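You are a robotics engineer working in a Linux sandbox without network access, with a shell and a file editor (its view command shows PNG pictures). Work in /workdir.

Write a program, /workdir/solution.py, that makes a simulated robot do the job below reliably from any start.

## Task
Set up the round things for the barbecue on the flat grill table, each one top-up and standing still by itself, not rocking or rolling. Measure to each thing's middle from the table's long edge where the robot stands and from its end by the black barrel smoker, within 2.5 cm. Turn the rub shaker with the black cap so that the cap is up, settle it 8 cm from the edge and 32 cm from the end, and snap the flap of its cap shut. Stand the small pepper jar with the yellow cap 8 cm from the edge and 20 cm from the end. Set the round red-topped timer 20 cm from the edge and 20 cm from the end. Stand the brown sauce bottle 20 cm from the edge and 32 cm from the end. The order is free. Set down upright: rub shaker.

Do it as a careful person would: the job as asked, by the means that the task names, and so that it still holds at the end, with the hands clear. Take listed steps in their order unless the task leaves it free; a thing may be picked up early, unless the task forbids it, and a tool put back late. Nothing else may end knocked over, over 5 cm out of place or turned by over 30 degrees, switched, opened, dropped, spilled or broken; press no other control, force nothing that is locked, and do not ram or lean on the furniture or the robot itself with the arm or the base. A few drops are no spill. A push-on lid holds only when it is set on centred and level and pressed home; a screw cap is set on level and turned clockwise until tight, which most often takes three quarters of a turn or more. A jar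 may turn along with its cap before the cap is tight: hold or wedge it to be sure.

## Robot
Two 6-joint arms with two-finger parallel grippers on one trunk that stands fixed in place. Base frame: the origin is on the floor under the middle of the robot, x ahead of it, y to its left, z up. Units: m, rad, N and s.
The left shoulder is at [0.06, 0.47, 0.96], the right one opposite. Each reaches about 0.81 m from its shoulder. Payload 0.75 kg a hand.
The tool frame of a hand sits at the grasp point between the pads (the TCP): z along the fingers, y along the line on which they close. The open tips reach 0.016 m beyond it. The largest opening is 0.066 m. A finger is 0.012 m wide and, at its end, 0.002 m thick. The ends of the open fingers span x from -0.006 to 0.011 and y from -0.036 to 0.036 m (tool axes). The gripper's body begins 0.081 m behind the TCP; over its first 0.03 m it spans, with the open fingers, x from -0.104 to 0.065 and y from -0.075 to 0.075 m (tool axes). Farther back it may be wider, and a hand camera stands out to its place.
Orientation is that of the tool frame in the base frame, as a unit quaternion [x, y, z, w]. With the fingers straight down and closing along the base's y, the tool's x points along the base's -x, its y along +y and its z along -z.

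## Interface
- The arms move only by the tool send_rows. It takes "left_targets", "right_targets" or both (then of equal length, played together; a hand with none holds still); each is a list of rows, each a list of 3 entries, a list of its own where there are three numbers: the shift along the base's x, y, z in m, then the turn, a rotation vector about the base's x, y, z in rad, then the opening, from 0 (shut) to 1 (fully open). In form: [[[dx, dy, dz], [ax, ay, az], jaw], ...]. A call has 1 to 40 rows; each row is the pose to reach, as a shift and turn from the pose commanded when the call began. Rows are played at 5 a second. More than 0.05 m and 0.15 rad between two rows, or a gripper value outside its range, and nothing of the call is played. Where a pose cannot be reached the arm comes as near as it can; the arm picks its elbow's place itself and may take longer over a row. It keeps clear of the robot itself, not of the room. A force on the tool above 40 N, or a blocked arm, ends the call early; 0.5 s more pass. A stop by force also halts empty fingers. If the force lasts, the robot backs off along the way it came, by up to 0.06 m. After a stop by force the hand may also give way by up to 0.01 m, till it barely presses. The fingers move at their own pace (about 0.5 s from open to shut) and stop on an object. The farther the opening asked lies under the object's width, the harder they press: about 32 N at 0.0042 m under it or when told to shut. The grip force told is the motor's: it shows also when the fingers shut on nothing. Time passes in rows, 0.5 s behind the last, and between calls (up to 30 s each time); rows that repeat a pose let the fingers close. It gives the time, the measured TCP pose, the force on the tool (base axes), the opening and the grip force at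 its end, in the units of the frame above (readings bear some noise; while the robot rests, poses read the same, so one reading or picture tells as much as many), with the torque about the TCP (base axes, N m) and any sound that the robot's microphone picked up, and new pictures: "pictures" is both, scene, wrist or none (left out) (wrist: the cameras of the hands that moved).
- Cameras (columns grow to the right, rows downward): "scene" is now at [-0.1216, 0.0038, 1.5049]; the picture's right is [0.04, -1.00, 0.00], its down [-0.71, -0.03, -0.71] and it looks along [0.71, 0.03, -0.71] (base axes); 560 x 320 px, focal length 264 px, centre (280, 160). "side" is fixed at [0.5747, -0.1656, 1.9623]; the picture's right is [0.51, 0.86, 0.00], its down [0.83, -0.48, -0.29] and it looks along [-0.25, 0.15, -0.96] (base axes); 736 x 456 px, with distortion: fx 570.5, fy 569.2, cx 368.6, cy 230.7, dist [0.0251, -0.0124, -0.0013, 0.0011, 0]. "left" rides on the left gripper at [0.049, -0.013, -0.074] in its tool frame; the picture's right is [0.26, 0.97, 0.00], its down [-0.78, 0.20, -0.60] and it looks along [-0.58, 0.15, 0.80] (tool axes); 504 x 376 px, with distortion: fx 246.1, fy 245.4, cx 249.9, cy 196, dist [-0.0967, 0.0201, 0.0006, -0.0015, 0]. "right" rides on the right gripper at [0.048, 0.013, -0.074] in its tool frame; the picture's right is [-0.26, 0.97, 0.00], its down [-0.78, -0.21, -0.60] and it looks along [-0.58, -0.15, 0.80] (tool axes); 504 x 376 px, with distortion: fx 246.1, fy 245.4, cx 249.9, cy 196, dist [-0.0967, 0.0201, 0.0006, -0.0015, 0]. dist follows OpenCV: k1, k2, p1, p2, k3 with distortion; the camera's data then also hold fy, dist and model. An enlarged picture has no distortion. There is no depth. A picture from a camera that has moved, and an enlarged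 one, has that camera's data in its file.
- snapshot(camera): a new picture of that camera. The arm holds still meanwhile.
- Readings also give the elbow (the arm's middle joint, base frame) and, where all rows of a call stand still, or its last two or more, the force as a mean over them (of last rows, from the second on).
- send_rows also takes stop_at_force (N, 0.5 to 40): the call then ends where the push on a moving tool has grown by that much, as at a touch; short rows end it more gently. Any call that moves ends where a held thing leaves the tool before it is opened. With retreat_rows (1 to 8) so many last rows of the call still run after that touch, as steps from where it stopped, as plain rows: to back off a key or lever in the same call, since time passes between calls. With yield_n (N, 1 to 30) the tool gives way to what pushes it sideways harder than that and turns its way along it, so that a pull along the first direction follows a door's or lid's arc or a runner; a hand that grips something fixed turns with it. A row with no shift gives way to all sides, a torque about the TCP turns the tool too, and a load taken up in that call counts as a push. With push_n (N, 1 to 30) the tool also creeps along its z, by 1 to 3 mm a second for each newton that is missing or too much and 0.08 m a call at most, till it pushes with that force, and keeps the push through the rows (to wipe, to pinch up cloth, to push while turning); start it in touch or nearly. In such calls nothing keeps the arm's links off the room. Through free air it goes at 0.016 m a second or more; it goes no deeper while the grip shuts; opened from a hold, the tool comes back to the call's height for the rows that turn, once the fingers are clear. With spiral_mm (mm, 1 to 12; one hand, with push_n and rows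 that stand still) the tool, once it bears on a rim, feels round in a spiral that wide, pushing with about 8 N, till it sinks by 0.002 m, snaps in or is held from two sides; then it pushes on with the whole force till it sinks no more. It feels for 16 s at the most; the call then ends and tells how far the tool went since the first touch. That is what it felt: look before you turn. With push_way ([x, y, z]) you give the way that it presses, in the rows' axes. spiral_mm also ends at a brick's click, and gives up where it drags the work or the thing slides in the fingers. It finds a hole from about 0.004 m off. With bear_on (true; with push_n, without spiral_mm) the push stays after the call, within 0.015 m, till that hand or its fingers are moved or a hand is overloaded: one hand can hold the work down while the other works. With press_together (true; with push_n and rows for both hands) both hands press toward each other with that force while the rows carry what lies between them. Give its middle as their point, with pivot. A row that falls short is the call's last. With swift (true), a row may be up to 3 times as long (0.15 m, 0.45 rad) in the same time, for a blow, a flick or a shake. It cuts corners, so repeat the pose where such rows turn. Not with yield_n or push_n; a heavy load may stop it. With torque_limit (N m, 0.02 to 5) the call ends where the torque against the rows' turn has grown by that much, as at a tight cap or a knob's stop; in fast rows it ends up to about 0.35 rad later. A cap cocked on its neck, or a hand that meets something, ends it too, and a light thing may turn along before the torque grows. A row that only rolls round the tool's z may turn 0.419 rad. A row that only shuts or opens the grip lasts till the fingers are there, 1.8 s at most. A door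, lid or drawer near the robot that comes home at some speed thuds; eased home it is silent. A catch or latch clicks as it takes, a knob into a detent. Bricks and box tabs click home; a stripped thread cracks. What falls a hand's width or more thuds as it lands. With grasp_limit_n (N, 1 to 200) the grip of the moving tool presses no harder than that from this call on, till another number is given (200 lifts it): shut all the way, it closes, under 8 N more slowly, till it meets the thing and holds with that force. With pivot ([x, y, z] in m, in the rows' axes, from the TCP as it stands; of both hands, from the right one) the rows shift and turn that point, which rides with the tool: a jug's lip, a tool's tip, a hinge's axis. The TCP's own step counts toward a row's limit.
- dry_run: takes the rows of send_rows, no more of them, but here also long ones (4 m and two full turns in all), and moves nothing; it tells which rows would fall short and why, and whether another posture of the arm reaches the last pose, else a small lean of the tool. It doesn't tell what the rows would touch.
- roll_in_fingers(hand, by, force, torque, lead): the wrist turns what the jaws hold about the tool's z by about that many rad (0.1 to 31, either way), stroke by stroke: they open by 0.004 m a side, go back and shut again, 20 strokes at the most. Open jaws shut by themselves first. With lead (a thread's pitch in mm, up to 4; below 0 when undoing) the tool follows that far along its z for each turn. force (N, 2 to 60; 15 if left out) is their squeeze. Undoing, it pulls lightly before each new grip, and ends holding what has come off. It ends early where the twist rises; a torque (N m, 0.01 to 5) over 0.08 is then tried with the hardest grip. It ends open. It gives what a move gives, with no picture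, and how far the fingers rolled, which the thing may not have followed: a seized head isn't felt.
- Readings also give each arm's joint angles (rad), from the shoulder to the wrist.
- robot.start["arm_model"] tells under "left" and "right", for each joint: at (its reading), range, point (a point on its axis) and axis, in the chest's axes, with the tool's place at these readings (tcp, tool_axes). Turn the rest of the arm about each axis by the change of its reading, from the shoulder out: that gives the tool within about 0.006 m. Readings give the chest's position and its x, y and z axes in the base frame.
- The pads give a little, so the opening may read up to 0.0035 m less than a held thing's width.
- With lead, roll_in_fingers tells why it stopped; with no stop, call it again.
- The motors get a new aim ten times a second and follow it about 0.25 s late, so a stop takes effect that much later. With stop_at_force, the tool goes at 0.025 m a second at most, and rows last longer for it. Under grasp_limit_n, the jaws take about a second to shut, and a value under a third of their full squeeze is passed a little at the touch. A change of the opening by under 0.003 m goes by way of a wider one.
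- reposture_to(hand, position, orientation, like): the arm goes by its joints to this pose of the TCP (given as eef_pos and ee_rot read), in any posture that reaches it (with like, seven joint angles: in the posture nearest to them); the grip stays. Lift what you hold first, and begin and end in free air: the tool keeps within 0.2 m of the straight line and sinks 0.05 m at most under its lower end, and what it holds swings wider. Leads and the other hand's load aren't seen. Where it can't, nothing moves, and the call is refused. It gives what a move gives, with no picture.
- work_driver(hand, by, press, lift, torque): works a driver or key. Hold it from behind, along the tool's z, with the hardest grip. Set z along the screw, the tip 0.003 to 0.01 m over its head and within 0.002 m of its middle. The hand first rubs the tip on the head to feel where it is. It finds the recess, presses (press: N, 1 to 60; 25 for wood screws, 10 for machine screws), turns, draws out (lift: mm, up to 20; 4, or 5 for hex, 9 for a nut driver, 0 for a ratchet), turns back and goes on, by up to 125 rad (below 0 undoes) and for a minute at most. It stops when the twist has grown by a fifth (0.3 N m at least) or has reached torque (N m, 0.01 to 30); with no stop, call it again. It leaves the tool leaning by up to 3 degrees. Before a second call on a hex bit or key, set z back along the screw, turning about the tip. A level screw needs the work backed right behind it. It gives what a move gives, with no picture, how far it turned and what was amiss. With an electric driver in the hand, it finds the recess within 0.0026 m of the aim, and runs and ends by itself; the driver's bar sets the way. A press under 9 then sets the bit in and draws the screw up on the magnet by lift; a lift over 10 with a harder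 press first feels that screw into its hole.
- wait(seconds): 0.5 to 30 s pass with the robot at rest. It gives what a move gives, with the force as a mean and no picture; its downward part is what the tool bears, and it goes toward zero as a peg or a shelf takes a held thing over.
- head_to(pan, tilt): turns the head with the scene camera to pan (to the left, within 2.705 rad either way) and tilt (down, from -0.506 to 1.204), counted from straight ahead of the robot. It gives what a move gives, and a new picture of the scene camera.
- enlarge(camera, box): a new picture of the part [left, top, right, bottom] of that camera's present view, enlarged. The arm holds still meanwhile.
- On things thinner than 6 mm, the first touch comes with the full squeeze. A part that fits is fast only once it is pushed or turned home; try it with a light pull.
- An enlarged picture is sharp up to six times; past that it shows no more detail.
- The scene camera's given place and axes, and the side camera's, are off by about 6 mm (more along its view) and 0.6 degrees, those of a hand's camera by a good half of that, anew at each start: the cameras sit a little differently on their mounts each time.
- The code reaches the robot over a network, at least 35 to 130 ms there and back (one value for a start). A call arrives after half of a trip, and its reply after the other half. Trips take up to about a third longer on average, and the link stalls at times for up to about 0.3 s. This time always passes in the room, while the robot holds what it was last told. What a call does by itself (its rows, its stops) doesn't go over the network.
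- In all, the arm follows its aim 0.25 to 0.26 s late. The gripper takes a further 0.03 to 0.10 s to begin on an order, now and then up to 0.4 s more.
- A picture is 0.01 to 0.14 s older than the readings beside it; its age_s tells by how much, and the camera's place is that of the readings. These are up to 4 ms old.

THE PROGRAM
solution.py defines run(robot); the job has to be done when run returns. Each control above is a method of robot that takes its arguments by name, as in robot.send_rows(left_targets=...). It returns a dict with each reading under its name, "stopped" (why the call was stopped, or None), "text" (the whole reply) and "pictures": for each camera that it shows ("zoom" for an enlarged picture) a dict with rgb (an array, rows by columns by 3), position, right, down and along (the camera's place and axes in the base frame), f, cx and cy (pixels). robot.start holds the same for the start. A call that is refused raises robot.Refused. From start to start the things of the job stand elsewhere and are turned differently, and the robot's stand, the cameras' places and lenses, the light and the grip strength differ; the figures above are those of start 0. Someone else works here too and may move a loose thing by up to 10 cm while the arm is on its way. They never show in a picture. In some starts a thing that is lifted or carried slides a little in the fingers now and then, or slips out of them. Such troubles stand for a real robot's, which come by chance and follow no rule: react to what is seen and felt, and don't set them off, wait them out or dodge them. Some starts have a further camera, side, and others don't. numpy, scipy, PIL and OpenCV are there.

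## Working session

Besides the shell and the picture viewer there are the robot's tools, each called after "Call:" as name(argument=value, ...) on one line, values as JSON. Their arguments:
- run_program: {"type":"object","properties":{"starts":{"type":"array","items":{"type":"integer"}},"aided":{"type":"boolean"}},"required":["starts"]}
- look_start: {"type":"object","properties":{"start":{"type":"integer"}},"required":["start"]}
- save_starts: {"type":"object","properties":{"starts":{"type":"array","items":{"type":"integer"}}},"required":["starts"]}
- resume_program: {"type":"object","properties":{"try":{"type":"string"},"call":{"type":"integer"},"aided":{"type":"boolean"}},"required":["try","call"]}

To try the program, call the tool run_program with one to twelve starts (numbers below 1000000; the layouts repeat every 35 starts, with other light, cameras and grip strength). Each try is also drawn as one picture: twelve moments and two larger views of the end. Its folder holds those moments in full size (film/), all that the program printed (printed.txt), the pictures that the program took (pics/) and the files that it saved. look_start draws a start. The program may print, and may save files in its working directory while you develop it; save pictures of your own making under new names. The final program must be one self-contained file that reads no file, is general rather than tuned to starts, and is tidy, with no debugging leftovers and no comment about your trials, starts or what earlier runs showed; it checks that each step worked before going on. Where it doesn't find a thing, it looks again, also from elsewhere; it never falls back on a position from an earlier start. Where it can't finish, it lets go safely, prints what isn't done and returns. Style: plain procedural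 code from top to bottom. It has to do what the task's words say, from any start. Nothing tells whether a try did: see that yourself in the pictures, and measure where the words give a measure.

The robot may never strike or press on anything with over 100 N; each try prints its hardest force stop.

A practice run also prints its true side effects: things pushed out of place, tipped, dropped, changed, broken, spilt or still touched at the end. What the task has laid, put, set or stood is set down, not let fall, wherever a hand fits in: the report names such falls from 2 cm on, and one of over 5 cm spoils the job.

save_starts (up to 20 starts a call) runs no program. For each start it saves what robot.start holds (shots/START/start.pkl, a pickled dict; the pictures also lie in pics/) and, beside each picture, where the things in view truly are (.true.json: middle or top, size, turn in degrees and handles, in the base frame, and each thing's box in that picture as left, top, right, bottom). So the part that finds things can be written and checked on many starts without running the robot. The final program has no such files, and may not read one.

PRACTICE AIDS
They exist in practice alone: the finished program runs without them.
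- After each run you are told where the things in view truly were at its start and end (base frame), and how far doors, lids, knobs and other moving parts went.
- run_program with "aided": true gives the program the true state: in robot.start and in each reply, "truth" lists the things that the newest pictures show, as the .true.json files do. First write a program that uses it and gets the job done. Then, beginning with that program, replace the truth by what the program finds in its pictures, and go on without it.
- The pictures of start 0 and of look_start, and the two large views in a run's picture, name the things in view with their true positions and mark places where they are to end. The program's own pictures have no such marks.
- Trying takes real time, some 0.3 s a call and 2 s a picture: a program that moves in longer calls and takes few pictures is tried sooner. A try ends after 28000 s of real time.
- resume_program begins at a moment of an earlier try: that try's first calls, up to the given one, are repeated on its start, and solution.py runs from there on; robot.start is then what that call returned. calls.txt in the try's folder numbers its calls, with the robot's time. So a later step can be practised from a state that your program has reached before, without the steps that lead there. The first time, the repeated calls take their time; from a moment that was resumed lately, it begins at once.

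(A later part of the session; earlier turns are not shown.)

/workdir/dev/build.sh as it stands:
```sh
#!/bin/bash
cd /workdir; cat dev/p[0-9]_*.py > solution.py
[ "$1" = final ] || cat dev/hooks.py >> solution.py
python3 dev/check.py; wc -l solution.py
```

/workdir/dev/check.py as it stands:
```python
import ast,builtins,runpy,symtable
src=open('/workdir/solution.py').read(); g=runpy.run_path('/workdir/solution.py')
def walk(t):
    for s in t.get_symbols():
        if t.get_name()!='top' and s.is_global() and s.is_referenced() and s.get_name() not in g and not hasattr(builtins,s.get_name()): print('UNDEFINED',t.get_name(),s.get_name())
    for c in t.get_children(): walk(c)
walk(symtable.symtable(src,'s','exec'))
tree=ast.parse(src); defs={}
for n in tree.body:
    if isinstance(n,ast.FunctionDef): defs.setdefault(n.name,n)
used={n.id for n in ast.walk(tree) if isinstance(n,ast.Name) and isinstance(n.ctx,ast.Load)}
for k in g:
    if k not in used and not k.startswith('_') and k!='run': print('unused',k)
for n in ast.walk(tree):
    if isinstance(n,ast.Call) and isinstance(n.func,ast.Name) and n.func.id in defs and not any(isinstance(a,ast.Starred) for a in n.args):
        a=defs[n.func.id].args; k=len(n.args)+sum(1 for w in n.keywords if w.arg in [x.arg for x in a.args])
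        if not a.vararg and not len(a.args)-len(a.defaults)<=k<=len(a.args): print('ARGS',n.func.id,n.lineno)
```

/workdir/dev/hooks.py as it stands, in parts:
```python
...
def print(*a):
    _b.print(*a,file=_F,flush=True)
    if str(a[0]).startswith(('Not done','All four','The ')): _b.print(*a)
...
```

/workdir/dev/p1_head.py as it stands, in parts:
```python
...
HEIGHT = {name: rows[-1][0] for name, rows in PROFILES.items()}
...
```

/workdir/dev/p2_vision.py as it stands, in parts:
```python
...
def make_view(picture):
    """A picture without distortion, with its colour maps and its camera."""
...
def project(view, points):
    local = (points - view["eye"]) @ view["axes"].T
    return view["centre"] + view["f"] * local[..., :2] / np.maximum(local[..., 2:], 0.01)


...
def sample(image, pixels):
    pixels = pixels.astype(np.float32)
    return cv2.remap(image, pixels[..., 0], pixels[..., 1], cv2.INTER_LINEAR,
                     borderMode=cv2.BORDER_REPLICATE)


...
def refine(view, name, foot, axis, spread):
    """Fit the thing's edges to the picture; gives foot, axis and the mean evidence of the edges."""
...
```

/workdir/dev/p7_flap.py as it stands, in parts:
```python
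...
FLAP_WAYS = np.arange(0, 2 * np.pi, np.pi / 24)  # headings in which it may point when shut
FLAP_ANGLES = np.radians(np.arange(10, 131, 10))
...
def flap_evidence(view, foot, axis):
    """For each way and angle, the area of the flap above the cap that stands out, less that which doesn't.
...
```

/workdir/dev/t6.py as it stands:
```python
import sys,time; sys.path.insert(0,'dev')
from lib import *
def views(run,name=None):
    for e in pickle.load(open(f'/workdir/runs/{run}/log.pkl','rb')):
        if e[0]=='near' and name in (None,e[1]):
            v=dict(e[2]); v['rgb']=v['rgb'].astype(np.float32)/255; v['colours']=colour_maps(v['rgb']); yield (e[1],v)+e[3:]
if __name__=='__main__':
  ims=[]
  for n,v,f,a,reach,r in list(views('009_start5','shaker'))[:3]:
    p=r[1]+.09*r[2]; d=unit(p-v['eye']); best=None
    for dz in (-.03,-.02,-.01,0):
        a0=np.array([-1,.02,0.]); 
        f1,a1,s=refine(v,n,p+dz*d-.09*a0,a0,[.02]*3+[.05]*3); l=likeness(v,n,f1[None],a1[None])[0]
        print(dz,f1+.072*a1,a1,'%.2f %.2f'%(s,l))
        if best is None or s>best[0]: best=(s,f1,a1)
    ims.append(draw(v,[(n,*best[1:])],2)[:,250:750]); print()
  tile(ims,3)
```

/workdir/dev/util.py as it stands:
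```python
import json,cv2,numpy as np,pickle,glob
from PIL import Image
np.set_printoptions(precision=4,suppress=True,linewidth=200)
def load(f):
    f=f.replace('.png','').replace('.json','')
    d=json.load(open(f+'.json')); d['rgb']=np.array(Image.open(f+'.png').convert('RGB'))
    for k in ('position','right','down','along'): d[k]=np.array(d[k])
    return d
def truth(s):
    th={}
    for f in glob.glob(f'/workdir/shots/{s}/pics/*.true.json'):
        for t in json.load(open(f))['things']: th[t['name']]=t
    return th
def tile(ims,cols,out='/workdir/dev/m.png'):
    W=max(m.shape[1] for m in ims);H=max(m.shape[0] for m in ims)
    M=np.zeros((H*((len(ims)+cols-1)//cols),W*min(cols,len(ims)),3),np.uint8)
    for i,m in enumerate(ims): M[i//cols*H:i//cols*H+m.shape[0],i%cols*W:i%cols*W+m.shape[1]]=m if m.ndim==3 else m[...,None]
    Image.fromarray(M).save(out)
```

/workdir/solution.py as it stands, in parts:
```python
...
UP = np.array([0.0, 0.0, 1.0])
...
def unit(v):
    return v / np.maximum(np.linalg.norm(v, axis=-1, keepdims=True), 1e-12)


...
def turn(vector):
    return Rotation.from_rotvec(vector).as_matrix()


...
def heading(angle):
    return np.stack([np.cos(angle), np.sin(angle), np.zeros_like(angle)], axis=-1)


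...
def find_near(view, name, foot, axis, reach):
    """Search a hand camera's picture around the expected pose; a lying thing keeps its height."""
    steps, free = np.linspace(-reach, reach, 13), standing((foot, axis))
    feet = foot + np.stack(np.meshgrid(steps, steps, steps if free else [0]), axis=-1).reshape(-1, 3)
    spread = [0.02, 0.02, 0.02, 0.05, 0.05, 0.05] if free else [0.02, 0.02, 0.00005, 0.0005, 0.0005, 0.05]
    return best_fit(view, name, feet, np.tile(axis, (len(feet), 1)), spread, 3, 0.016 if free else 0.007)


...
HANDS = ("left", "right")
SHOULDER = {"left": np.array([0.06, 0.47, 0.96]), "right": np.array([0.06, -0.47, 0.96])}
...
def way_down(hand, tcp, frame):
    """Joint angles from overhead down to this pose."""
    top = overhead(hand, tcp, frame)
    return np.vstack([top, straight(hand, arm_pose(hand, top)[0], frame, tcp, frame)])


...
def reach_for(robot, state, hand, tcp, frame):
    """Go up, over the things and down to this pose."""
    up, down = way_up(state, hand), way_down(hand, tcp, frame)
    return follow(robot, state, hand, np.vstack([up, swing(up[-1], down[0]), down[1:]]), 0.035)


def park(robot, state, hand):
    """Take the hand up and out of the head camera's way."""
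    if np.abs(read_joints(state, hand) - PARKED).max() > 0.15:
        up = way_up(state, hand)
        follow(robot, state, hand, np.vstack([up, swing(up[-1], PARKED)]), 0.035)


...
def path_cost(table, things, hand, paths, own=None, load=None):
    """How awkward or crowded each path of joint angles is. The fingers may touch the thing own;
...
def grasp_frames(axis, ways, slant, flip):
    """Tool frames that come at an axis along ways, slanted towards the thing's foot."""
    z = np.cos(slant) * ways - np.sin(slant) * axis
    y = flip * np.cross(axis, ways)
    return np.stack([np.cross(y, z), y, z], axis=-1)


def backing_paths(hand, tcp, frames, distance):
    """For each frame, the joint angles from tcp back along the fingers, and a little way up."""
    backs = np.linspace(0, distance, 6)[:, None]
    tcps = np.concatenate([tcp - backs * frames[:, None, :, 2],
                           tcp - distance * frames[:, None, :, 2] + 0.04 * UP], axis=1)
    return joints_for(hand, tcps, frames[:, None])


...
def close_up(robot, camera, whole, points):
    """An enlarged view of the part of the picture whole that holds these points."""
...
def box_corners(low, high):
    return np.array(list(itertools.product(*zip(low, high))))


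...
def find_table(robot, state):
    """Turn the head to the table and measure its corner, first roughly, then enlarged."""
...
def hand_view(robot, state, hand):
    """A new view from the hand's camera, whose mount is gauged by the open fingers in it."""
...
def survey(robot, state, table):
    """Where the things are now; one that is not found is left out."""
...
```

```bash
cd /workdir; cat dev/lib.py dev/mont.py; for r in 011_start0 011_start8 011_start20; do echo == $r; grep -E 'flap|FLAP|PUSH|SOUND|TRUTH.*(flap|lid|cap)' runs/$r/log.txt | cut -c1-140 | head -40; done
```

```text
import glob as _g
for _f in sorted(_g.glob('/workdir/dev/p[0-9]_*.py')): exec(compile(open(_f).read(),_f,'exec'))
from util import *
TN={'shaker':'barbecue rub shaker','jar':'spice jar','timer':'kitchen timer','bottle':'barbecue sauce bottle'}
def tpose(th,n):
    t=th[TN[n]]; c=np.array(t['centre'])
    if t['tilt']>45: a=np.array([-1,.02,0]); return c-a*.0655,a
    return np.array([c[0],c[1],.8]),UP
def draw(view,fits,scale=1,txt=''):
    im=cv2.resize((view['rgb']*255*(.6+.4*view['free'][...,None])).astype(np.uint8),None,fx=scale,fy=scale,interpolation=cv2.INTER_CUBIC)
    for n,f,a in fits:
        if f is None: continue
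        for p in project(view,outline(n,f,a,view['eye'])[0]):
            x,y=((p+.5)*scale).astype(int)
            if 0<=x<im.shape[1] and 0<=y<im.shape[0]: im[y:y+2,x:x+2]=(0,255,255)
    cv2.putText(im,txt,(3,14),0,.5,(255,255,0))
    return im
import sys
from PIL import Image, ImageDraw
def mont(files,out='/workdir/dev/m.png',cols=3,w=None):
    ims=[Image.open(f).convert('RGB') for f in files]
    if w: ims=[m.resize((w,int(m.height*w/m.width)),Image.LANCZOS) for m in ims]
    W=max(m.width for m in ims);H=max(m.height for m in ims)
    M=Image.new('RGB',(W*min(cols,len(ims)),H*((len(ims)+cols-1)//cols)))
    for i,m in enumerate(ims):
        ImageDraw.Draw(m).text((2,2),'/'.join(files[i].split('/')[-3::2]),fill=(255,255,0))
        M.paste(m,(i%cols*W,i//cols*H))
    M.save(out)
if __name__=='__main__':
    a=sys.argv[1:]; cols=3; w=None
    while a[0].startswith('-'):
        if a[0]=='-c': cols=int(a[1])
        if a[0]=='-w': w=int(a[1])
        a=a[2:]
    mont(a,cols=cols,w=w)
== 011_start0
      TRUTH shaker flap ((0.346, 0.058, 0.961), None, 61.9)
   flap 210.0 40.0 180
   flap 67.5 10.0 34
FLAP (array([-0.9239, -0.3827,  0.    ]), np.float64(0.6981317007977318))
      TRUTH shaker flap ((0.334, 0.046, 0.947), None, 61.4)
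      TRUTH shaker flap ((0.333, 0.047, 0.947), None, 59.2)
      TRUTH shaker flap ((0.334, 0.047, 0.947), None, 58.5)
      TRUTH shaker flap ((0.334, 0.046, 0.946), None, 55.8)
      TRUTH shaker flap ((0.333, 0.047, 0.947), None, 55.7)
PUSH False
   flap 210.0 40.0 391
   flap 37.5 80.0 8
FLAP (array([0.9659, 0.2588, 0.    ]), np.float64(2.2689280275926285))
      TRUTH shaker flap ((0.337, 0.054, 0.947), None, 54.3)
      TRUTH shaker flap ((0.339, 0.055, 0.947), None, 54.1)
      TRUTH shaker flap ((0.334, 0.049, 0.946), None, 53.5)
PUSH False
   flap 202.5 40.0 271
   flap 120.0 10.0 -7
FLAP (array([-0.9239, -0.3827,  0.    ]), np.float64(0.6981317007977318))
      TRUTH shaker flap ((0.334, 0.048, 0.946), None, 53.4)
PUSH False
   flap 202.5 40.0 284
   flap 7.5 120.0 2
FLAP (array([-0.9239, -0.3827,  0.    ]), np.float64(0.6981317007977318))
PUSH False
   flap 202.5 40.0 247
   flap 277.5 10.0 43
FLAP (array([-0.866, -0.5  ,  0.   ]), np.float64(0.6981317007977318))
PUSH False
   flap 210.0 40.0 276
   flap 30.0 130.0 14
FLAP (array([-0.7934, -0.6088,  0.    ]), np.float64(0.6981317007977318))
PUSH False
   flap 202.5 40.0 287
   flap 105.0 10.0 20
FLAP (array([-0.9239, -0.3827,  0.    ]), np.float64(0.6981317007977318))
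PUSH False
   flap 202.5 40.0 248
   flap 112.5 10.0 -3
== 011_start8
   flap: dark background
   flap 240.0 20.0 258
   flap: dark background
   flap 75.0 70.0 796
FLAP (array([0.5  , 0.866, 0.   ]), np.float64(1.0471975511965976))
      TRUTH shaker flap ((0.344, 0.045, 0.94), None, 18.3)
      TRUTH shaker flap ((0.344, 0.045, 0.938), None, 11.1)
      SOUND ['heard: click']
      TRUTH shaker flap ((0.345, 0.045, 0.936), None, -0.0)
PUSH True
   flap 210.0 10.0 1
   flap 247.5 20.0 150
FLAP (array([-0.6088, -0.7934,  0.    ]), np.float64(0.17453292519943295))
   flap: dark background
   flap 15.0 90.0 245
   flap: dark background
   flap 262.5 20.0 63
FLAP (array([-0.3827, -0.9239,  0.    ]), np.float64(0.5235987755982988))
PUSH False
   flap: dark background
   flap 7.5 40.0 118
   flap: dark background
   flap 262.5 20.0 72
FLAP (array([ 0.1305, -0.9914,  0.    ]), np.float64(0.3490658503988659))
PUSH False
   flap: dark background
   flap 7.5 40.0 105
   flap: dark background
   flap 240.0 20.0 35
FLAP (array([ 0.5  , -0.866,  0.   ]), np.float64(0.3490658503988659))
PUSH False
   flap: dark background
   flap 157.5 130.0 23
   flap: dark background
   flap 247.5 20.0 27
FLAP (array([-0.3827, -0.9239,  0.    ]), 0.0)
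All four things stand on their places, flap shut.
== 011_start20
   flap 225.0 20.0 30
   flap 75.0 60.0 203
FLAP (array([0.9914, 0.1305, 0.    ]), np.float64(1.0471975511965976))
      TRUTH shaker flap ((0.279, -0.187, 0.946), None, 50.2)
      TRUTH shaker flap ((0.273, -0.196, 0.946), None, 50.1)
PUSH False
   flap 67.5 50.0 108
   flap 75.0 50.0 189
FLAP (array([0.2588, 0.9659, 0.    ]), np.float64(0.8726646259971648))
      SOUND ['heard: click']
      TRUTH shaker flap ((0.274, -0.194, 0.936), None, -0.0)
PUSH True
   flap 165.0 30.0 40
   flap 37.5 10.0 2
FLAP (array([-0.2588, -0.9659,  0.    ]), 0.0)
All four things stand on their places, flap shut.
```

```bash
cd /workdir; cat > dev/t10.py <<'E'
from t6 import *
ims=[]
for run in sys.argv[1:]:
  seen=[]
  for n,v,f,a,reach,r in list(views(run,'shaker')):
    if a[2]>.5 and abs(v['axes'][2][2])<.6:
        az=np.degrees(np.arctan2(*(r[1]-v['eye'])[1::-1]))
        top=project(v,r[1]+HEIGHT['shaker']*r[2]).astype(int)
        im=cv2.copyMakeBorder((v['rgb']*255).astype(np.uint8),200,200,200,200,cv2.BORDER_CONSTANT)[top[1]+110:top[1]+260,top[0]+100:top[0]+300]
        im=cv2.resize(im,None,fx=1.25,fy=1.25,interpolation=cv2.INTER_CUBIC)
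        e=flap_evidence(v,*r[1:])
        s='None'
        if e is not None: i,j=np.unravel_index(e.argmax(),e.shape); s='%.0f %.0f %.0f'%(*np.degrees([FLAP_WAYS[i],FLAP_ANGLES[j]]),e.max()*1e6)
        cv2.putText(im,'%s az%.0f %s'%(run[4:],az,s),(2,12),0,.42,(255,255,0))
        seen.append(im)
  ims+=seen[:4]+seen[4:][-4:]
tile(ims,4)
E
python3 dev/t10.py 011_start0 011_start8 011_start20
```

```text
(no output)
```

View /workdir/dev/m.png

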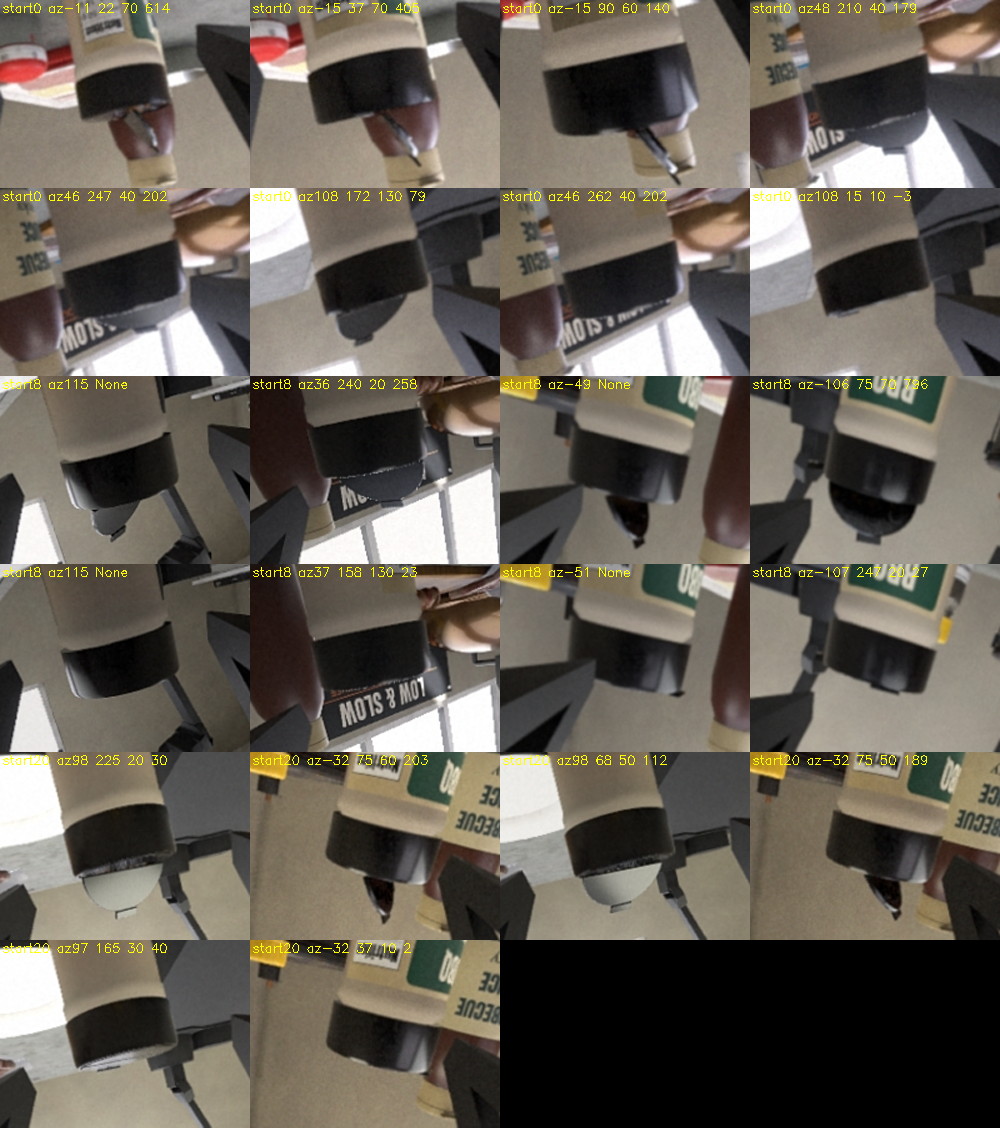

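```bash
cd /workdir; cat > dev/t11.py <<'E'
from t6 import *
ims=[]
for run in sys.argv[1:]:
  seen=[]
  for n,v,f,a,reach,r in list(views(run,'shaker')):
    if a[2]>.5 and abs(v['axes'][2][2])>=.6:
        az=np.degrees(np.arctan2(*(r[1]-v['eye'])[1::-1]))
        top=project(v,r[1]+HEIGHT['shaker']*r[2]).astype(int)
        im=cv2.copyMakeBorder((v['rgb']**.6*255).astype(np.uint8),200,200,200,200,cv2.BORDER_CONSTANT)[top[1]+125:top[1]+275,top[0]+100:top[0]+300]
        im=cv2.resize(im,None,fx=1.25,fy=1.25,interpolation=cv2.INTER_CUBIC)
        cv2.putText(im,'%s az%.0f'%(run[4:],az),(2,12),0,.42,(255,255,0))
        seen.append(im)
  ims+=seen[:4]
tile(ims,4)
E
python3 dev/t11.py 011_start0 011_start8 011_start20 010_start5; grep -n "flap\|cap" start0/pics/000_scene.json shots/0/pics/*scene.true.json 2>/dev/null | head; ls shots | head -40
```

```text
shots/0/pics/000_scene.true.json:1:{"time_s": 0.0, "things": [{"name": "barbecue rub shaker", "centre": [0.416, 0.294, 0.834], "size": [0.054, 0.054, 0.131], "yaw": -89.0, "tilt": 90, "foot_top_z": [0.801, 0.867], "box": [189, 165, 213, 200]}, {"name": "grill table front", "top": [0.38, 0.585, 0.8], "size": [1.6, 0.25], "yaw": -90.0}, {"name": "shaker flap", "centre": [0.334, 0.293, 0.84], "handles": [[0.32, 0.29, 0.846]], "moves": "turns", "axis": [-0.02, -0.87, -0.5], "pivot": [0.344, 0.296, 0.835], "now": 62.0, "shut_open": [0.0, 130.0], "box": [186, 198, 202, 207]}, {"name": "spice jar", "centre": [0.632, 0.103, 0.85], "size": [0.043, 0.043, 0.1], "yaw": -109.0, "tilt": 0, "foot_top_z": [0.8, 0.9], "box": [258, 132, 270, 151]}, {"name": "kitchen timer", "centre": [0.541, 0.063, 0.817], "size": [0.062, 0.062, 0.034], "yaw": -160.0, "tilt": 0, "foot_top_z": [0.8, 0.834], "box": [264, 160, 281, 171]}, {"name": "barbecue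 sauce bottle", "centre": [0.722, 0.189, 0.893], "size": [0.062, 0.059, 0.186], "yaw": -123.0, "tilt": 0, "foot_top_z": [0.8, 0.986], "box": [234, 95, 253, 137]}, {"name": "black sifter cap", "centre": [0.357, 0.296, 0.834], "size": [0.055, 0.055, 0.022], "yaw": -89.0, "tilt": 90, "foot_top_z": [0.802, 0.867], "box": [185, 190, 205, 205]}, {"name": "dinner plate", "centre": [0.41, 0.26, 0.812], "size": [0.27, 0.266, 0.025], "yaw": -90.0, "tilt": 0, "foot_top_z": [0.8, 0.825], "box": [169, 158, 252, 223]}]}
0
1
10
11
12
13
14
15
16
17
18
19
2
20
21
22
23
24
3
4
5
6
7
8
9
```

View /workdir/dev/m.png

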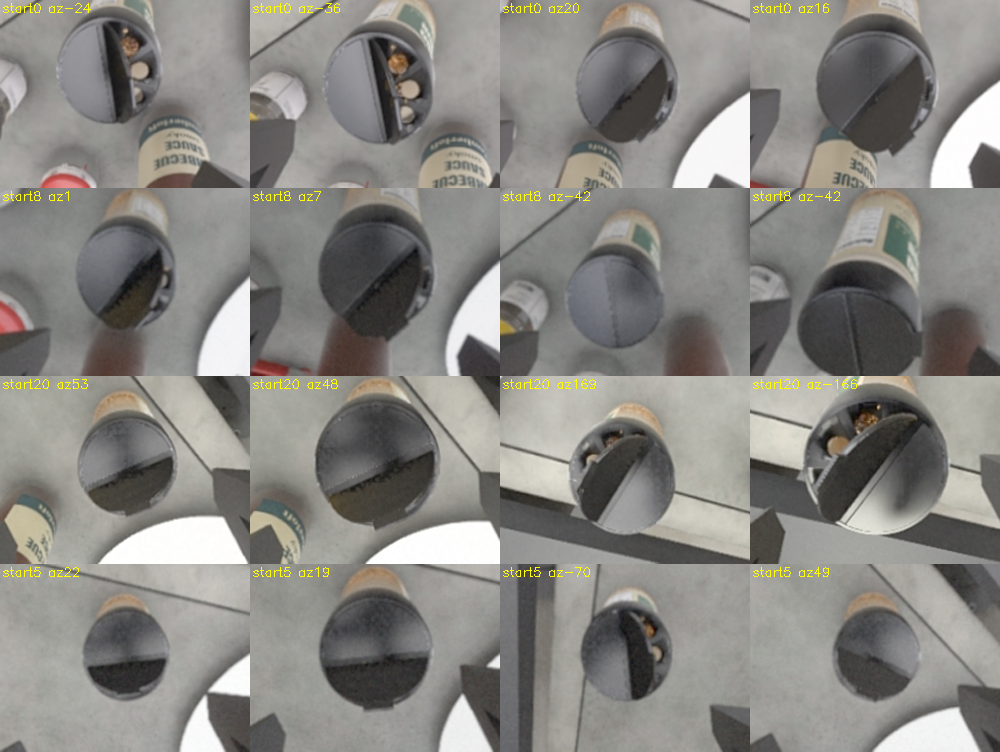

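```bash
cd /workdir; cat dev/util.py | head -30; python3 - <<'E'
import json,glob
for s in range(25):
    for f in sorted(glob.glob(f'shots/{s}/pics/*.true.json')):
        t=[t for t in json.load(open(f))['things'] if t['name']=='shaker flap']
        if t: print(s,t[0]['now'],t[0]['axis'],t[0]['pivot'],t[0]['handles']); break
E
```

```text
import json,cv2,numpy as np,pickle,glob
from PIL import Image
np.set_printoptions(precision=4,suppress=True,linewidth=200)
def load(f):
    f=f.replace('.png','').replace('.json','')
    d=json.load(open(f+'.json')); d['rgb']=np.array(Image.open(f+'.png').convert('RGB'))
    for k in ('position','right','down','along'): d[k]=np.array(d[k])
    return d
def truth(s):
    th={}
    for f in glob.glob(f'/workdir/shots/{s}/pics/*.true.json'):
        for t in json.load(open(f))['things']: th[t['name']]=t
    return th
def tile(ims,cols,out='/workdir/dev/m.png'):
    W=max(m.shape[1] for m in ims);H=max(m.shape[0] for m in ims)
    M=np.zeros((H*((len(ims)+cols-1)//cols),W*min(cols,len(ims)),3),np.uint8)
    for i,m in enumerate(ims): M[i//cols*H:i//cols*H+m.shape[0],i%cols*W:i%cols*W+m.shape[1]]=m if m.ndim==3 else m[...,None]
    Image.fromarray(M).save(out)
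0 62.0 [-0.02, -0.87, -0.5] [0.344, 0.296, 0.835] [[0.32, 0.29, 0.846]]
1 62.0 [-0.02, -0.87, -0.5] [0.344, 0.196, 0.835] [[0.32, 0.19, 0.846]]
2 62.0 [-0.02, -0.87, -0.5] [0.294, 0.146, 0.835] [[0.27, 0.14, 0.846]]
3 62.0 [-0.02, -0.87, -0.5] [0.294, 0.296, 0.835] [[0.27, 0.29, 0.846]]
4 62.0 [-0.02, -0.87, -0.5] [0.294, 0.146, 0.835] [[0.27, 0.14, 0.846]]
5 62.0 [-0.02, -0.87, -0.5] [0.294, 0.146, 0.835] [[0.27, 0.14, 0.846]]
6 62.0 [-0.02, -0.87, -0.5] [0.294, 0.146, 0.835] [[0.27, 0.14, 0.846]]
7 62.0 [-0.02, -0.87, -0.5] [0.294, 0.146, 0.835] [[0.27, 0.14, 0.846]]
8 62.0 [-0.02, -0.87, -0.5] [0.344, 0.296, 0.835] [[0.32, 0.29, 0.846]]
9 62.0 [-0.02, -0.87, -0.5] [0.294, 0.146, 0.835] [[0.27, 0.14, 0.846]]
10 62.0 [-0.02, -0.87, -0.5] [0.294, 0.146, 0.835] [[0.27, 0.14, 0.846]]
11 62.0 [-0.02, -0.87, -0.5] [0.294, 0.346, 0.835] [[0.27, 0.34, 0.846]]
12 62.0 [-0.02, -0.87, -0.5] [0.344, 0.296, 0.835] [[0.32, 0.29, 0.846]]
13 62.0 [-0.02, -0.87, -0.5] [0.294, 0.146, 0.835] [[0.27, 0.14, 0.846]]
14 62.0 [-0.02, -0.87, -0.5] [0.344, 0.346, 0.835] [[0.32, 0.34, 0.846]]
15 62.0 [-0.02, -0.87, -0.5] [0.294, 0.146, 0.835] [[0.27, 0.14, 0.846]]
16 62.0 [-0.02, -0.87, -0.5] [0.294, -0.054, 0.835] [[0.27, -0.06, 0.846]]
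17 62.0 [-0.02, -0.87, -0.5] [0.294, 0.146, 0.835] [[0.27, 0.14, 0.846]]
18 62.0 [-0.02, -0.87, -0.5] [0.344, 0.196, 0.835] [[0.32, 0.19, 0.846]]
19 62.0 [-0.02, -0.87, -0.5] [0.344, 0.296, 0.835] [[0.32, 0.29, 0.846]]
20 62.0 [-0.02, -0.87, -0.5] [0.294, 0.046, 0.835] [[0.27, 0.04, 0.846]]
21 62.0 [-0.02, -0.87, -0.5] [0.294, 0.146, 0.835] [[0.27, 0.14, 0.846]]
22 62.0 [-0.02, -0.87, -0.5] [0.344, 0.296, 0.835] [[0.32, 0.29, 0.846]]
23 62.0 [-0.02, -0.87, -0.5] [0.294, 0.146, 0.835] [[0.27, 0.14, 0.846]]
24 62.0 [-0.02, -0.87, -0.5] [0.294, 0.146, 0.835] [[0.27, 0.14, 0.846]]
```

```bash
cd /workdir; for r in 011_start0 011_start8 011_start20 010_start5; do echo $r; grep -nE 'SURVEY|   flap|PUSH' runs/$r/log.txt | cut -c1-170 | head -9; done
cat > dev/collect.py <<'E'

def set_up(robot,state,undone):
    for hand in HANDS: park(robot,state,hand)
    table=find_table(robot,state); things=survey(robot,state,table)
    top=things['shaker'][0]+HEIGHT['shaker']*UP; out=[]
    out.append(('head',close_up(robot,'scene',state['scene'],box_corners(top-.06,top+.06)),things['shaker']))
    around=heading(np.arange(0,2*np.pi,np.pi/3))
    for hand in HANDS:
        frames=grasp_frames(UP,around,np.pi/2,1)
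        costs=path_cost(table,things,hand,backing_paths(hand,top+.06*UP,frames,.05),'shaker')
        print(hand,costs)
        if np.isfinite(costs).sum()<4: continue
        for c,frame in zip(costs,frames):
            if not np.isfinite(c): continue
            reach_for(robot,state,hand,top+.07*UP,frame)
            v=hand_view(robot,state,hand); s,f,a=find_near(v,'shaker',*things['shaker'],.03)
            t=f+HEIGHT['shaker']*a
            px=project(v,box_corners(t-.035,t+.035)); box=[int(x) for x in (*np.maximum(px.min(0),0),*np.minimum(px.max(0),[504,376]))]
            z=robot.enlarge(camera=hand,box=box)['pictures']['zoom']
            out.append((hand,v,(f,a),z,robot.snapshot(camera=hand)['pictures'][hand]))
        park(robot,state,hand)
        break
    _pickle.dump(out,open('caps.pkl','wb'))
E
dev/build.sh; cat dev/collect.py >> solution.py
```

```text
011_start0
4:4 SURVEY {'bottle': ([272.0, 150.3], np.True_), 'jar': ([301.7, 185.7], np.True_), 'timer': ([90.9, 143.9], np.True_), 'shaker': ([152.1, 256.2], np.False_)}
53:36 SURVEY {'bottle': ([272.1, 150.3], np.True_), 'jar': ([301.6, 185.6], np.True_), 'timer': ([0.1, 0.1], np.True_), 'shaker': ([152.2, 256.3], np.False_)}
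97:66 SURVEY {'bottle': ([272.0, 150.3], np.True_), 'jar': ([-5.1, -3.0], np.True_), 'timer': ([0.1, 0.1], np.True_), 'shaker': ([152.1, 256.2], np.False_)}
136:93 SURVEY {'bottle': ([257.9, 143.1], np.True_), 'jar': ([-5.1, -2.9], np.True_), 'timer': ([0.1, 0.2], np.True_), 'shaker': ([152.1, 256.3], np.False_)}
182:125 SURVEY {'bottle': ([-3.8, 0.6], np.True_), 'jar': ([-5.1, -3.0], np.True_), 'timer': ([0.1, 0.2], np.True_), 'shaker': ([152.0, 256.2], np.False_)}
226:154 SURVEY {'bottle': ([-4.2, 0.9], np.True_), 'jar': ([-5.1, -3.0], np.True_), 'timer': ([0.1, 0.1], np.True_), 'shaker': ([14.7, 9.8], np.True_)}
276:187 SURVEY {'bottle': ([-4.4, 0.5], np.True_), 'jar': ([-5.1, -3.0], np.True_), 'timer': ([0.1, 0.1], np.True_), 'shaker': ([-0.3, 0.4], np.True_)}
279:   flap 210.0 40.0 180
282:   flap 67.5 10.0 34
011_start8
4:4 SURVEY {'bottle': ([298.5, 183.3], np.True_), 'jar': ([219.6, 155.1], np.True_), 'timer': ([169.7, 241.6], np.True_), 'shaker': ([153.0, 258.6], np.False_)}
46:31 SURVEY {'bottle': ([298.5, 183.2], np.True_), 'jar': ([219.7, 155.1], np.True_), 'timer': ([-4.3, 4.2], np.True_), 'shaker': ([152.9, 258.5], np.False_)}
91:61 SURVEY {'bottle': ([298.6, 183.3], np.True_), 'jar': ([-0.3, -2.8], np.True_), 'timer': ([-4.3, 4.2], np.True_), 'shaker': ([152.6, 258.4], np.False_)}
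134:91 SURVEY {'bottle': ([275.9, 173.1], np.True_), 'jar': ([-0.2, -2.8], np.True_), 'timer': ([-4.2, 4.2], np.True_), 'shaker': ([152.9, 258.5], np.False_)}
181:122 SURVEY {'bottle': ([4.6, 1.9], np.True_), 'jar': ([-0.3, -2.8], np.True_), 'timer': ([-4.2, 4.1], np.True_), 'shaker': ([152.9, 258.5], np.False_)}
227:152 SURVEY {'bottle': ([4.9, 1.8], np.True_), 'jar': ([-0.3, -2.8], np.True_), 'timer': ([-4.2, 4.1], np.True_), 'shaker': ([8.5, -5.7], np.True_)}
230:   flap: dark background
233:   flap 240.0 20.0 258
237:   flap: dark background
011_start20
5:5 SURVEY {'bottle': ([254.0, 144.1], np.True_), 'jar': ([312.5, 99.9], np.True_), 'timer': ([151.5, 192.0], np.True_), 'shaker': ([154.1, 255.4], np.False_)}
50:35 SURVEY {'bottle': ([253.9, 144.2], np.True_), 'jar': ([312.5, 99.9], np.True_), 'timer': ([-6.6, -5.7], np.True_), 'shaker': ([154.2, 255.4], np.False_)}
96:65 SURVEY {'bottle': ([253.9, 144.2], np.True_), 'jar': ([-1.4, -6.3], np.True_), 'timer': ([-6.6, -5.7], np.True_), 'shaker': ([154.2, 255.5], np.False_)}
127:88 SURVEY {'bottle': ([233.6, 127.4], np.True_), 'jar': ([-1.4, -6.3], np.True_), 'timer': ([-6.6, -5.7], np.True_), 'shaker': ([154.2, 255.5], np.False_)}
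178:120 SURVEY {'bottle': ([14.2, -6.7], np.True_), 'jar': ([-1.5, -6.3], np.True_), 'timer': ([-6.6, -5.7], np.True_), 'shaker': ([154.2, 255.5], np.False_)}
222:150 SURVEY {'bottle': ([0.4, 1.1], np.True_), 'jar': ([-1.5, -6.3], np.True_), 'timer': ([-6.6, -5.7], np.True_), 'shaker': ([154.2, 255.5], np.False_)}
248:172 SURVEY {'bottle': ([0.4, 1.1], np.True_), 'jar': ([-1.5, -6.3], np.True_), 'timer': ([-6.6, -5.7], np.True_), 'shaker': ([150.1, 261.6], np.False_)}
288:201 SURVEY {'bottle': ([0.5, 1.1], np.True_), 'jar': ([-1.5, -6.4], np.True_), 'timer': ([-6.6, -5.7], np.True_), 'shaker': ([-11.4, 7.5], np.True_)}
291:   flap 225.0 20.0 30
010_start5
1303 solution.pygrep: runs/010_start5/log.txt: No such file or directory
```

Call:
resume_program(try="011_start8", call=152, aided=true)

```text
start 8: the program ran to its end; ended at 282 s after 4 calls; force stops 4, the hardest at 40 N; side effects: none; picture: runs/012_start8/film.png
truly, at the start (base frame, m): barbecue rub shaker middle [0.416, 0.294, 0.834], turned -89.0 degrees; grill table front top [0.38, 0.585, 0.8], turned -90.0 degrees; shaker flap middle [0.334, 0.293, 0.84], turned to 62.0 degrees (shut 0.0, open 130.0); spice jar middle [0.547, 0.072, 0.85], turned 124.0 degrees; kitchen timer middle [0.616, 0.158, 0.817], turned 149.0 degrees; barbecue sauce bottle middle [0.743, 0.218, 0.893], turned 75.0 degrees; black sifter cap middle [0.357, 0.296, 0.834], turned -89.0 degrees; dinner plate middle [0.41, 0.26, 0.812], turned -90.0 degrees; lid middle [0.547, 0.072, 0.894], turned 124.0 degrees
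truly, at the end (base frame, m): barbecue rub shaker middle [0.339, 0.034, 0.865], turned 81.0 degrees; grill table front top [0.38, 0.585, 0.8], turned -90.0 degrees; shaker flap middle [0.342, 0.04, 0.947], turned to 62.0 degrees (shut 0.0, open 130.0); spice jar middle [0.329, -0.083, 0.85], turned 124.0 degrees; kitchen timer middle [0.443, -0.076, 0.817], turned 176.0 degrees; barbecue sauce bottle middle [0.453, 0.042, 0.893], turned 91.0 degrees; dinner plate middle [0.41, 0.26, 0.812], turned -90.0 degrees
truly, parts that move: shaker flap turns from 0 (shut) to 130 (open) degrees: 62 at the start, 62 to 62 on the way, 62 at the end; dial turns from 0 (shut) to 355 (open) degrees: 0 at the start, 0 to 0 on the way, -0 at the end; sauce flip lid turns from 0 (shut) to 150 (open) degrees: -0 at the start, -0 to -0 on the way, -0 at the end
Not done: nothing is set up.
```

```bash
cd /workdir; cat runs/012_start8/log.txt | cut -c1-200; cat runs/012_start8/printed.txt | tail; cat runs/012_start8/calls.txt | tail -8; ls runs/012_start8
```

```text
TABLE {'corner': array([ 0.2604, -0.2765,  0.8   ]), 'inward': array([1.   , 0.004, 0.   ]), 'lengthwise': array([-0.004,  1.   ,  0.   ]), 'failed': []}
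3   find bottle 0.54 bottle~ 0.31 jar 0.59 timer 0.65 shaker 0.54 shaker~ 0.36
3 SURVEY {'bottle': ([4.8, 1.8], np.True_), 'jar': ([-0.3, -2.9], np.True_), 'timer': ([-4.1, 4.0], np.True_), 'shaker': ([8.6, -5.7], np.True_)}
left [inf inf inf inf inf inf]
right [inf inf inf inf inf inf]
Not done: nothing is set up.
cpu 4
Not done: nothing is set up.
149 269.4 s send_rows
150 271.5 s send_rows
151 277.7 s send_rows
152 277.8 s enlarge
153 278.9 s head_to
154 279.6 s enlarge
155 279.8 s enlarge
156 282.5 s enlarge
calls.txt
caps.pkl
clutter_003.png
dbg_003_00.jpg
film
film.png
log.pkl
log.txt
pics
printed.txt
solution.py
```

```bash
cd /workdir; cat > dev/collect.py <<'E'

def set_up(robot,state,undone):
    for hand in HANDS: park(robot,state,hand)
    table=find_table(robot,state); things=survey(robot,state,table)
    top=things['shaker'][0]+HEIGHT['shaker']*UP; out=[]
    out.append(('head',close_up(robot,'scene',state['scene'],box_corners(top-.06,top+.06)),things['shaker']))
    for hand in HANDS:
        toward=unit((top-SHOULDER[hand])*[1,1,0])
        for roll in (-2.7,-1.8,0,1.8,2.7):
            frame=grasp_frames(UP,toward,np.pi/2-.5,1)@turn(roll*UP)
            tcp=top-frame@[-.02,0,.07]
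            c=path_cost(table,things,hand,way_down(hand,tcp,frame)[None])[0]
            print(hand,roll,c)
            if not np.isfinite(c): continue
            reach_for(robot,state,hand,tcp,frame)
            v=hand_view(robot,state,hand); s,f,a=find_near(v,'shaker',*things['shaker'],.03)
            t=f+HEIGHT['shaker']*a
            px=project(v,box_corners(t-.035,t+.035)); box=[int(x) for x in (*np.maximum(px.min(0),0),*np.minimum(px.max(0),[504,376]))]
            z=robot.enlarge(camera=hand,box=box)['pictures']['zoom']
            out.append((hand,v,(f,a),z,robot.snapshot(camera=hand)['pictures'][hand]))
        park(robot,state,hand)
    _pickle.dump(out,open('caps.pkl','wb'))
E
dev/build.sh; cat dev/collect.py >> solution.py
```

```text
1303 solution.py
```

Call:
resume_program(try="011_start8", call=152, aided=true)

```text
start 8: the program ran to its end; ended at 354 s after 48 calls; force stops 0; side effects: none; picture: runs/013_start8/film.png
truly, at the start (base frame, m): barbecue rub shaker middle [0.416, 0.294, 0.834], turned -89.0 degrees; grill table front top [0.38, 0.585, 0.8], turned -90.0 degrees; shaker flap middle [0.334, 0.293, 0.84], turned to 62.0 degrees (shut 0.0, open 130.0); spice jar middle [0.547, 0.072, 0.85], turned 124.0 degrees; kitchen timer middle [0.616, 0.158, 0.817], turned 149.0 degrees; barbecue sauce bottle middle [0.743, 0.218, 0.893], turned 75.0 degrees; black sifter cap middle [0.357, 0.296, 0.834], turned -89.0 degrees; dinner plate middle [0.41, 0.26, 0.812], turned -90.0 degrees; lid middle [0.547, 0.072, 0.894], turned 124.0 degrees
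truly, at the end (base frame, m): barbecue rub shaker middle [0.339, 0.034, 0.865], turned 81.0 degrees; grill table front top [0.38, 0.585, 0.8], turned -90.0 degrees; shaker flap middle [0.342, 0.04, 0.947], turned to 62.0 degrees (shut 0.0, open 130.0); spice jar middle [0.329, -0.083, 0.85], turned 124.0 degrees; kitchen timer middle [0.443, -0.076, 0.817], turned 176.0 degrees; barbecue sauce bottle middle [0.453, 0.042, 0.893], turned 91.0 degrees; dinner plate middle [0.41, 0.26, 0.812], turned -90.0 degrees
truly, parts that move: shaker flap turns from 0 (shut) to 130 (open) degrees: 62 at the start, 62 to 62 on the way, 62 at the end; sauce flip lid turns from 0 (shut) to 150 (open) degrees: -0 at the start, -0 to -0 on the way, -0 at the end; dial turns from 0 (shut) to 355 (open) degrees: -0 at the start, -0 to -0 on the way, -0 at the end
Not done: nothing is set up.
```

```bash
cd /workdir; grep -vE ' mv ' runs/013_start8/log.txt | cut -c1-160; cat > dev/t12.py <<'E'
import sys; sys.path.insert(0,'dev')
from lib import *
ims=[]
for run in sys.argv[1:]:
  for e in pickle.load(open(f'runs/{run}/caps.pkl','rb')):
    v=e[1]; f,a=e[2]; t=f+HEIGHT['shaker']*a; d=unit(t-v['eye'])
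    im=(v['rgb']*255).astype(np.uint8) if e[0]=='head' else np.array(e[3]['rgb'])
    print(im.shape)
    im=cv2.resize(im,(250,int(250*im.shape[0]/im.shape[1])),interpolation=cv2.INTER_AREA)[:250]
    cv2.putText(im,'%s az%.0f el%.0f'%(e[0],np.degrees(np.arctan2(d[1],d[0])),-np.degrees(np.arcsin(d[2]))),(2,12),0,.42,(255,255,0)); ims.append(im)
tile(ims,4)
E
python3 dev/t12.py 013_start8
```

```text
TABLE {'corner': array([ 0.2604, -0.2765,  0.8   ]), 'inward': array([1.   , 0.004, 0.   ]), 'lengthwise': array([-0.004,  1.   ,  0.   ]), 'failed': []}
3   find bottle 0.54 bottle~ 0.31 jar 0.59 timer 0.65 shaker 0.53 shaker~ 0.36
3 SURVEY {'bottle': ([4.9, 1.8], np.True_), 'jar': ([-0.3, -2.9], np.True_), 'timer': ([-4.0, 3.9], np.True_), 'shaker': ([8.5, -5.7], np.True_)}
left -2.7 0.0006663494098523982
6    near shaker 0.24 vs expected [-1.4  1.7  0.9] axis [-0.001 -0.004  1.   ]
left -1.8 0.001609917673555685
10    near shaker 0.50 vs expected [ -7.5 -11.4   0.7] axis [-0.025  0.007  1.   ]
left 0 8.757551787909437e-18
14    near shaker 0.58 vs expected [-7.4 -8.3  0.7] axis [-0.024 -0.015  1.   ]
left 1.8 0.001609917673555698
18    near shaker 0.54 vs expected [ -6.  -10.   -1.1] axis [-0.034 -0.001  0.999]
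left 2.7 0.0006663494098523955
22    near shaker 0.33 vs expected [ -1.8  -7.  -26.9] axis [0.024 0.11  0.994]
right -2.7 0.0005287767508302387
29    near shaker 0.46 vs expected [-13.4  -8.7 -10.6] axis [ 0.025 -0.013  1.   ]
right -1.8 0.0012742889393057208
33    near shaker 0.53 vs expected [ -9.9 -11.6  10. ] axis [ 0.059 -0.02   0.998]
right 0 5.863672688510272e-18
37    near shaker 0.58 vs expected [-4.4 -3.6 -0.1] axis [-0.077 -0.129  0.989]
right 1.8 0.0012742889393057234
41    near shaker 0.61 vs expected [-12.4  -9.2  -4. ] axis [ 0.051 -0.01   0.999]
right 2.7 0.0005287767508302319
45    near shaker 0.50 vs expected [-9.6 -8.9 -9.8] axis [-0.002 -0.025  1.   ]
Not done: nothing is set up.
cpu 6
(320, 560, 3)
(376, 504, 3)
(376, 504, 3)
(376, 504, 3)
(376, 504, 3)
(376, 504, 3)
(376, 504, 3)
(376, 504, 3)
(376, 504, 3)
(376, 504, 3)
(376, 504, 3)
```

View /workdir/dev/m.png

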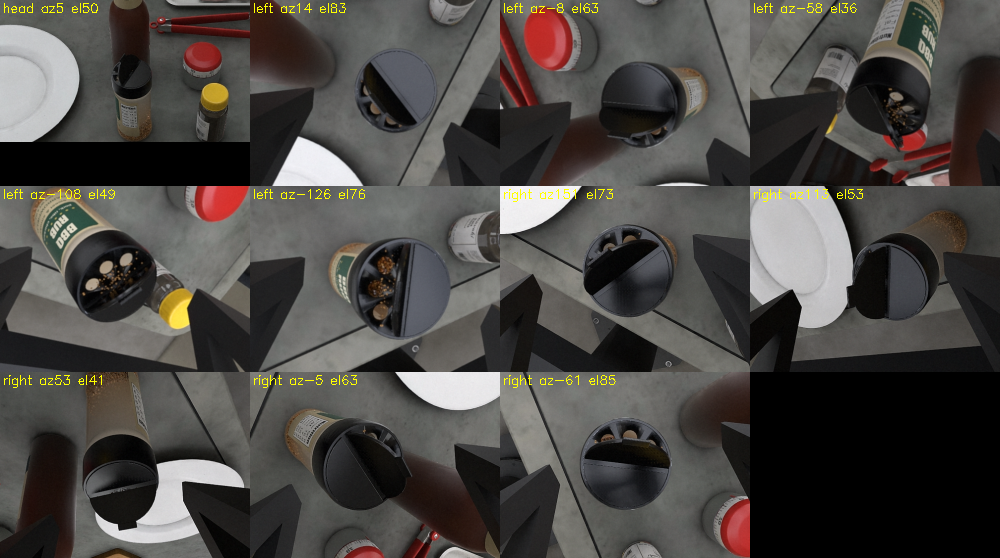

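```bash
cd /workdir; cat > dev/t13.py <<'E'
import sys; sys.path.insert(0,'dev')
from lib import *
def zoom_view(v,z,whole):
    w=make_view(whole); zz=make_view(z)
    zz['eye']=v['eye']; zz['axes']=zz['axes']@w['axes'].T@v['axes']; return zz
if __name__=='__main__':
  ims=[]
  for e in pickle.load(open(f'runs/013_start8/caps.pkl','rb'))[1:]:
    v=zoom_view(e[1],e[3],e[4]); f,a=e[2]
    f,a,s=refine(v,'shaker',f,a,[.01]*3+[.02]*3); print(s)
    t=f+HEIGHT['shaker']*a
    g=np.arange(-.031,.031,.00025); x,y=np.meshgrid(g,-g)
    P=t+np.dstack([x,y,-(x*a[0]+y*a[1])])
    im=(sample(v['rgb'],project(v,P))**.7*255).astype(np.uint8)
    cv2.circle(im,(124,124),110,(0,255,255)); cv2.circle(im,(124,124),2,(0,255,255))
    ims.append(im)
  tile(ims,4)
E
python3 dev/t13.py
```

```text
0.05900805983050116
0.33714568543576906
0.4494972497644559
0.47541988597196694
0.2748465904822716
0.32219805717468264
0.311502320425851
0.3171848996856509
0.37892496018182664
0.4144215748227876
```

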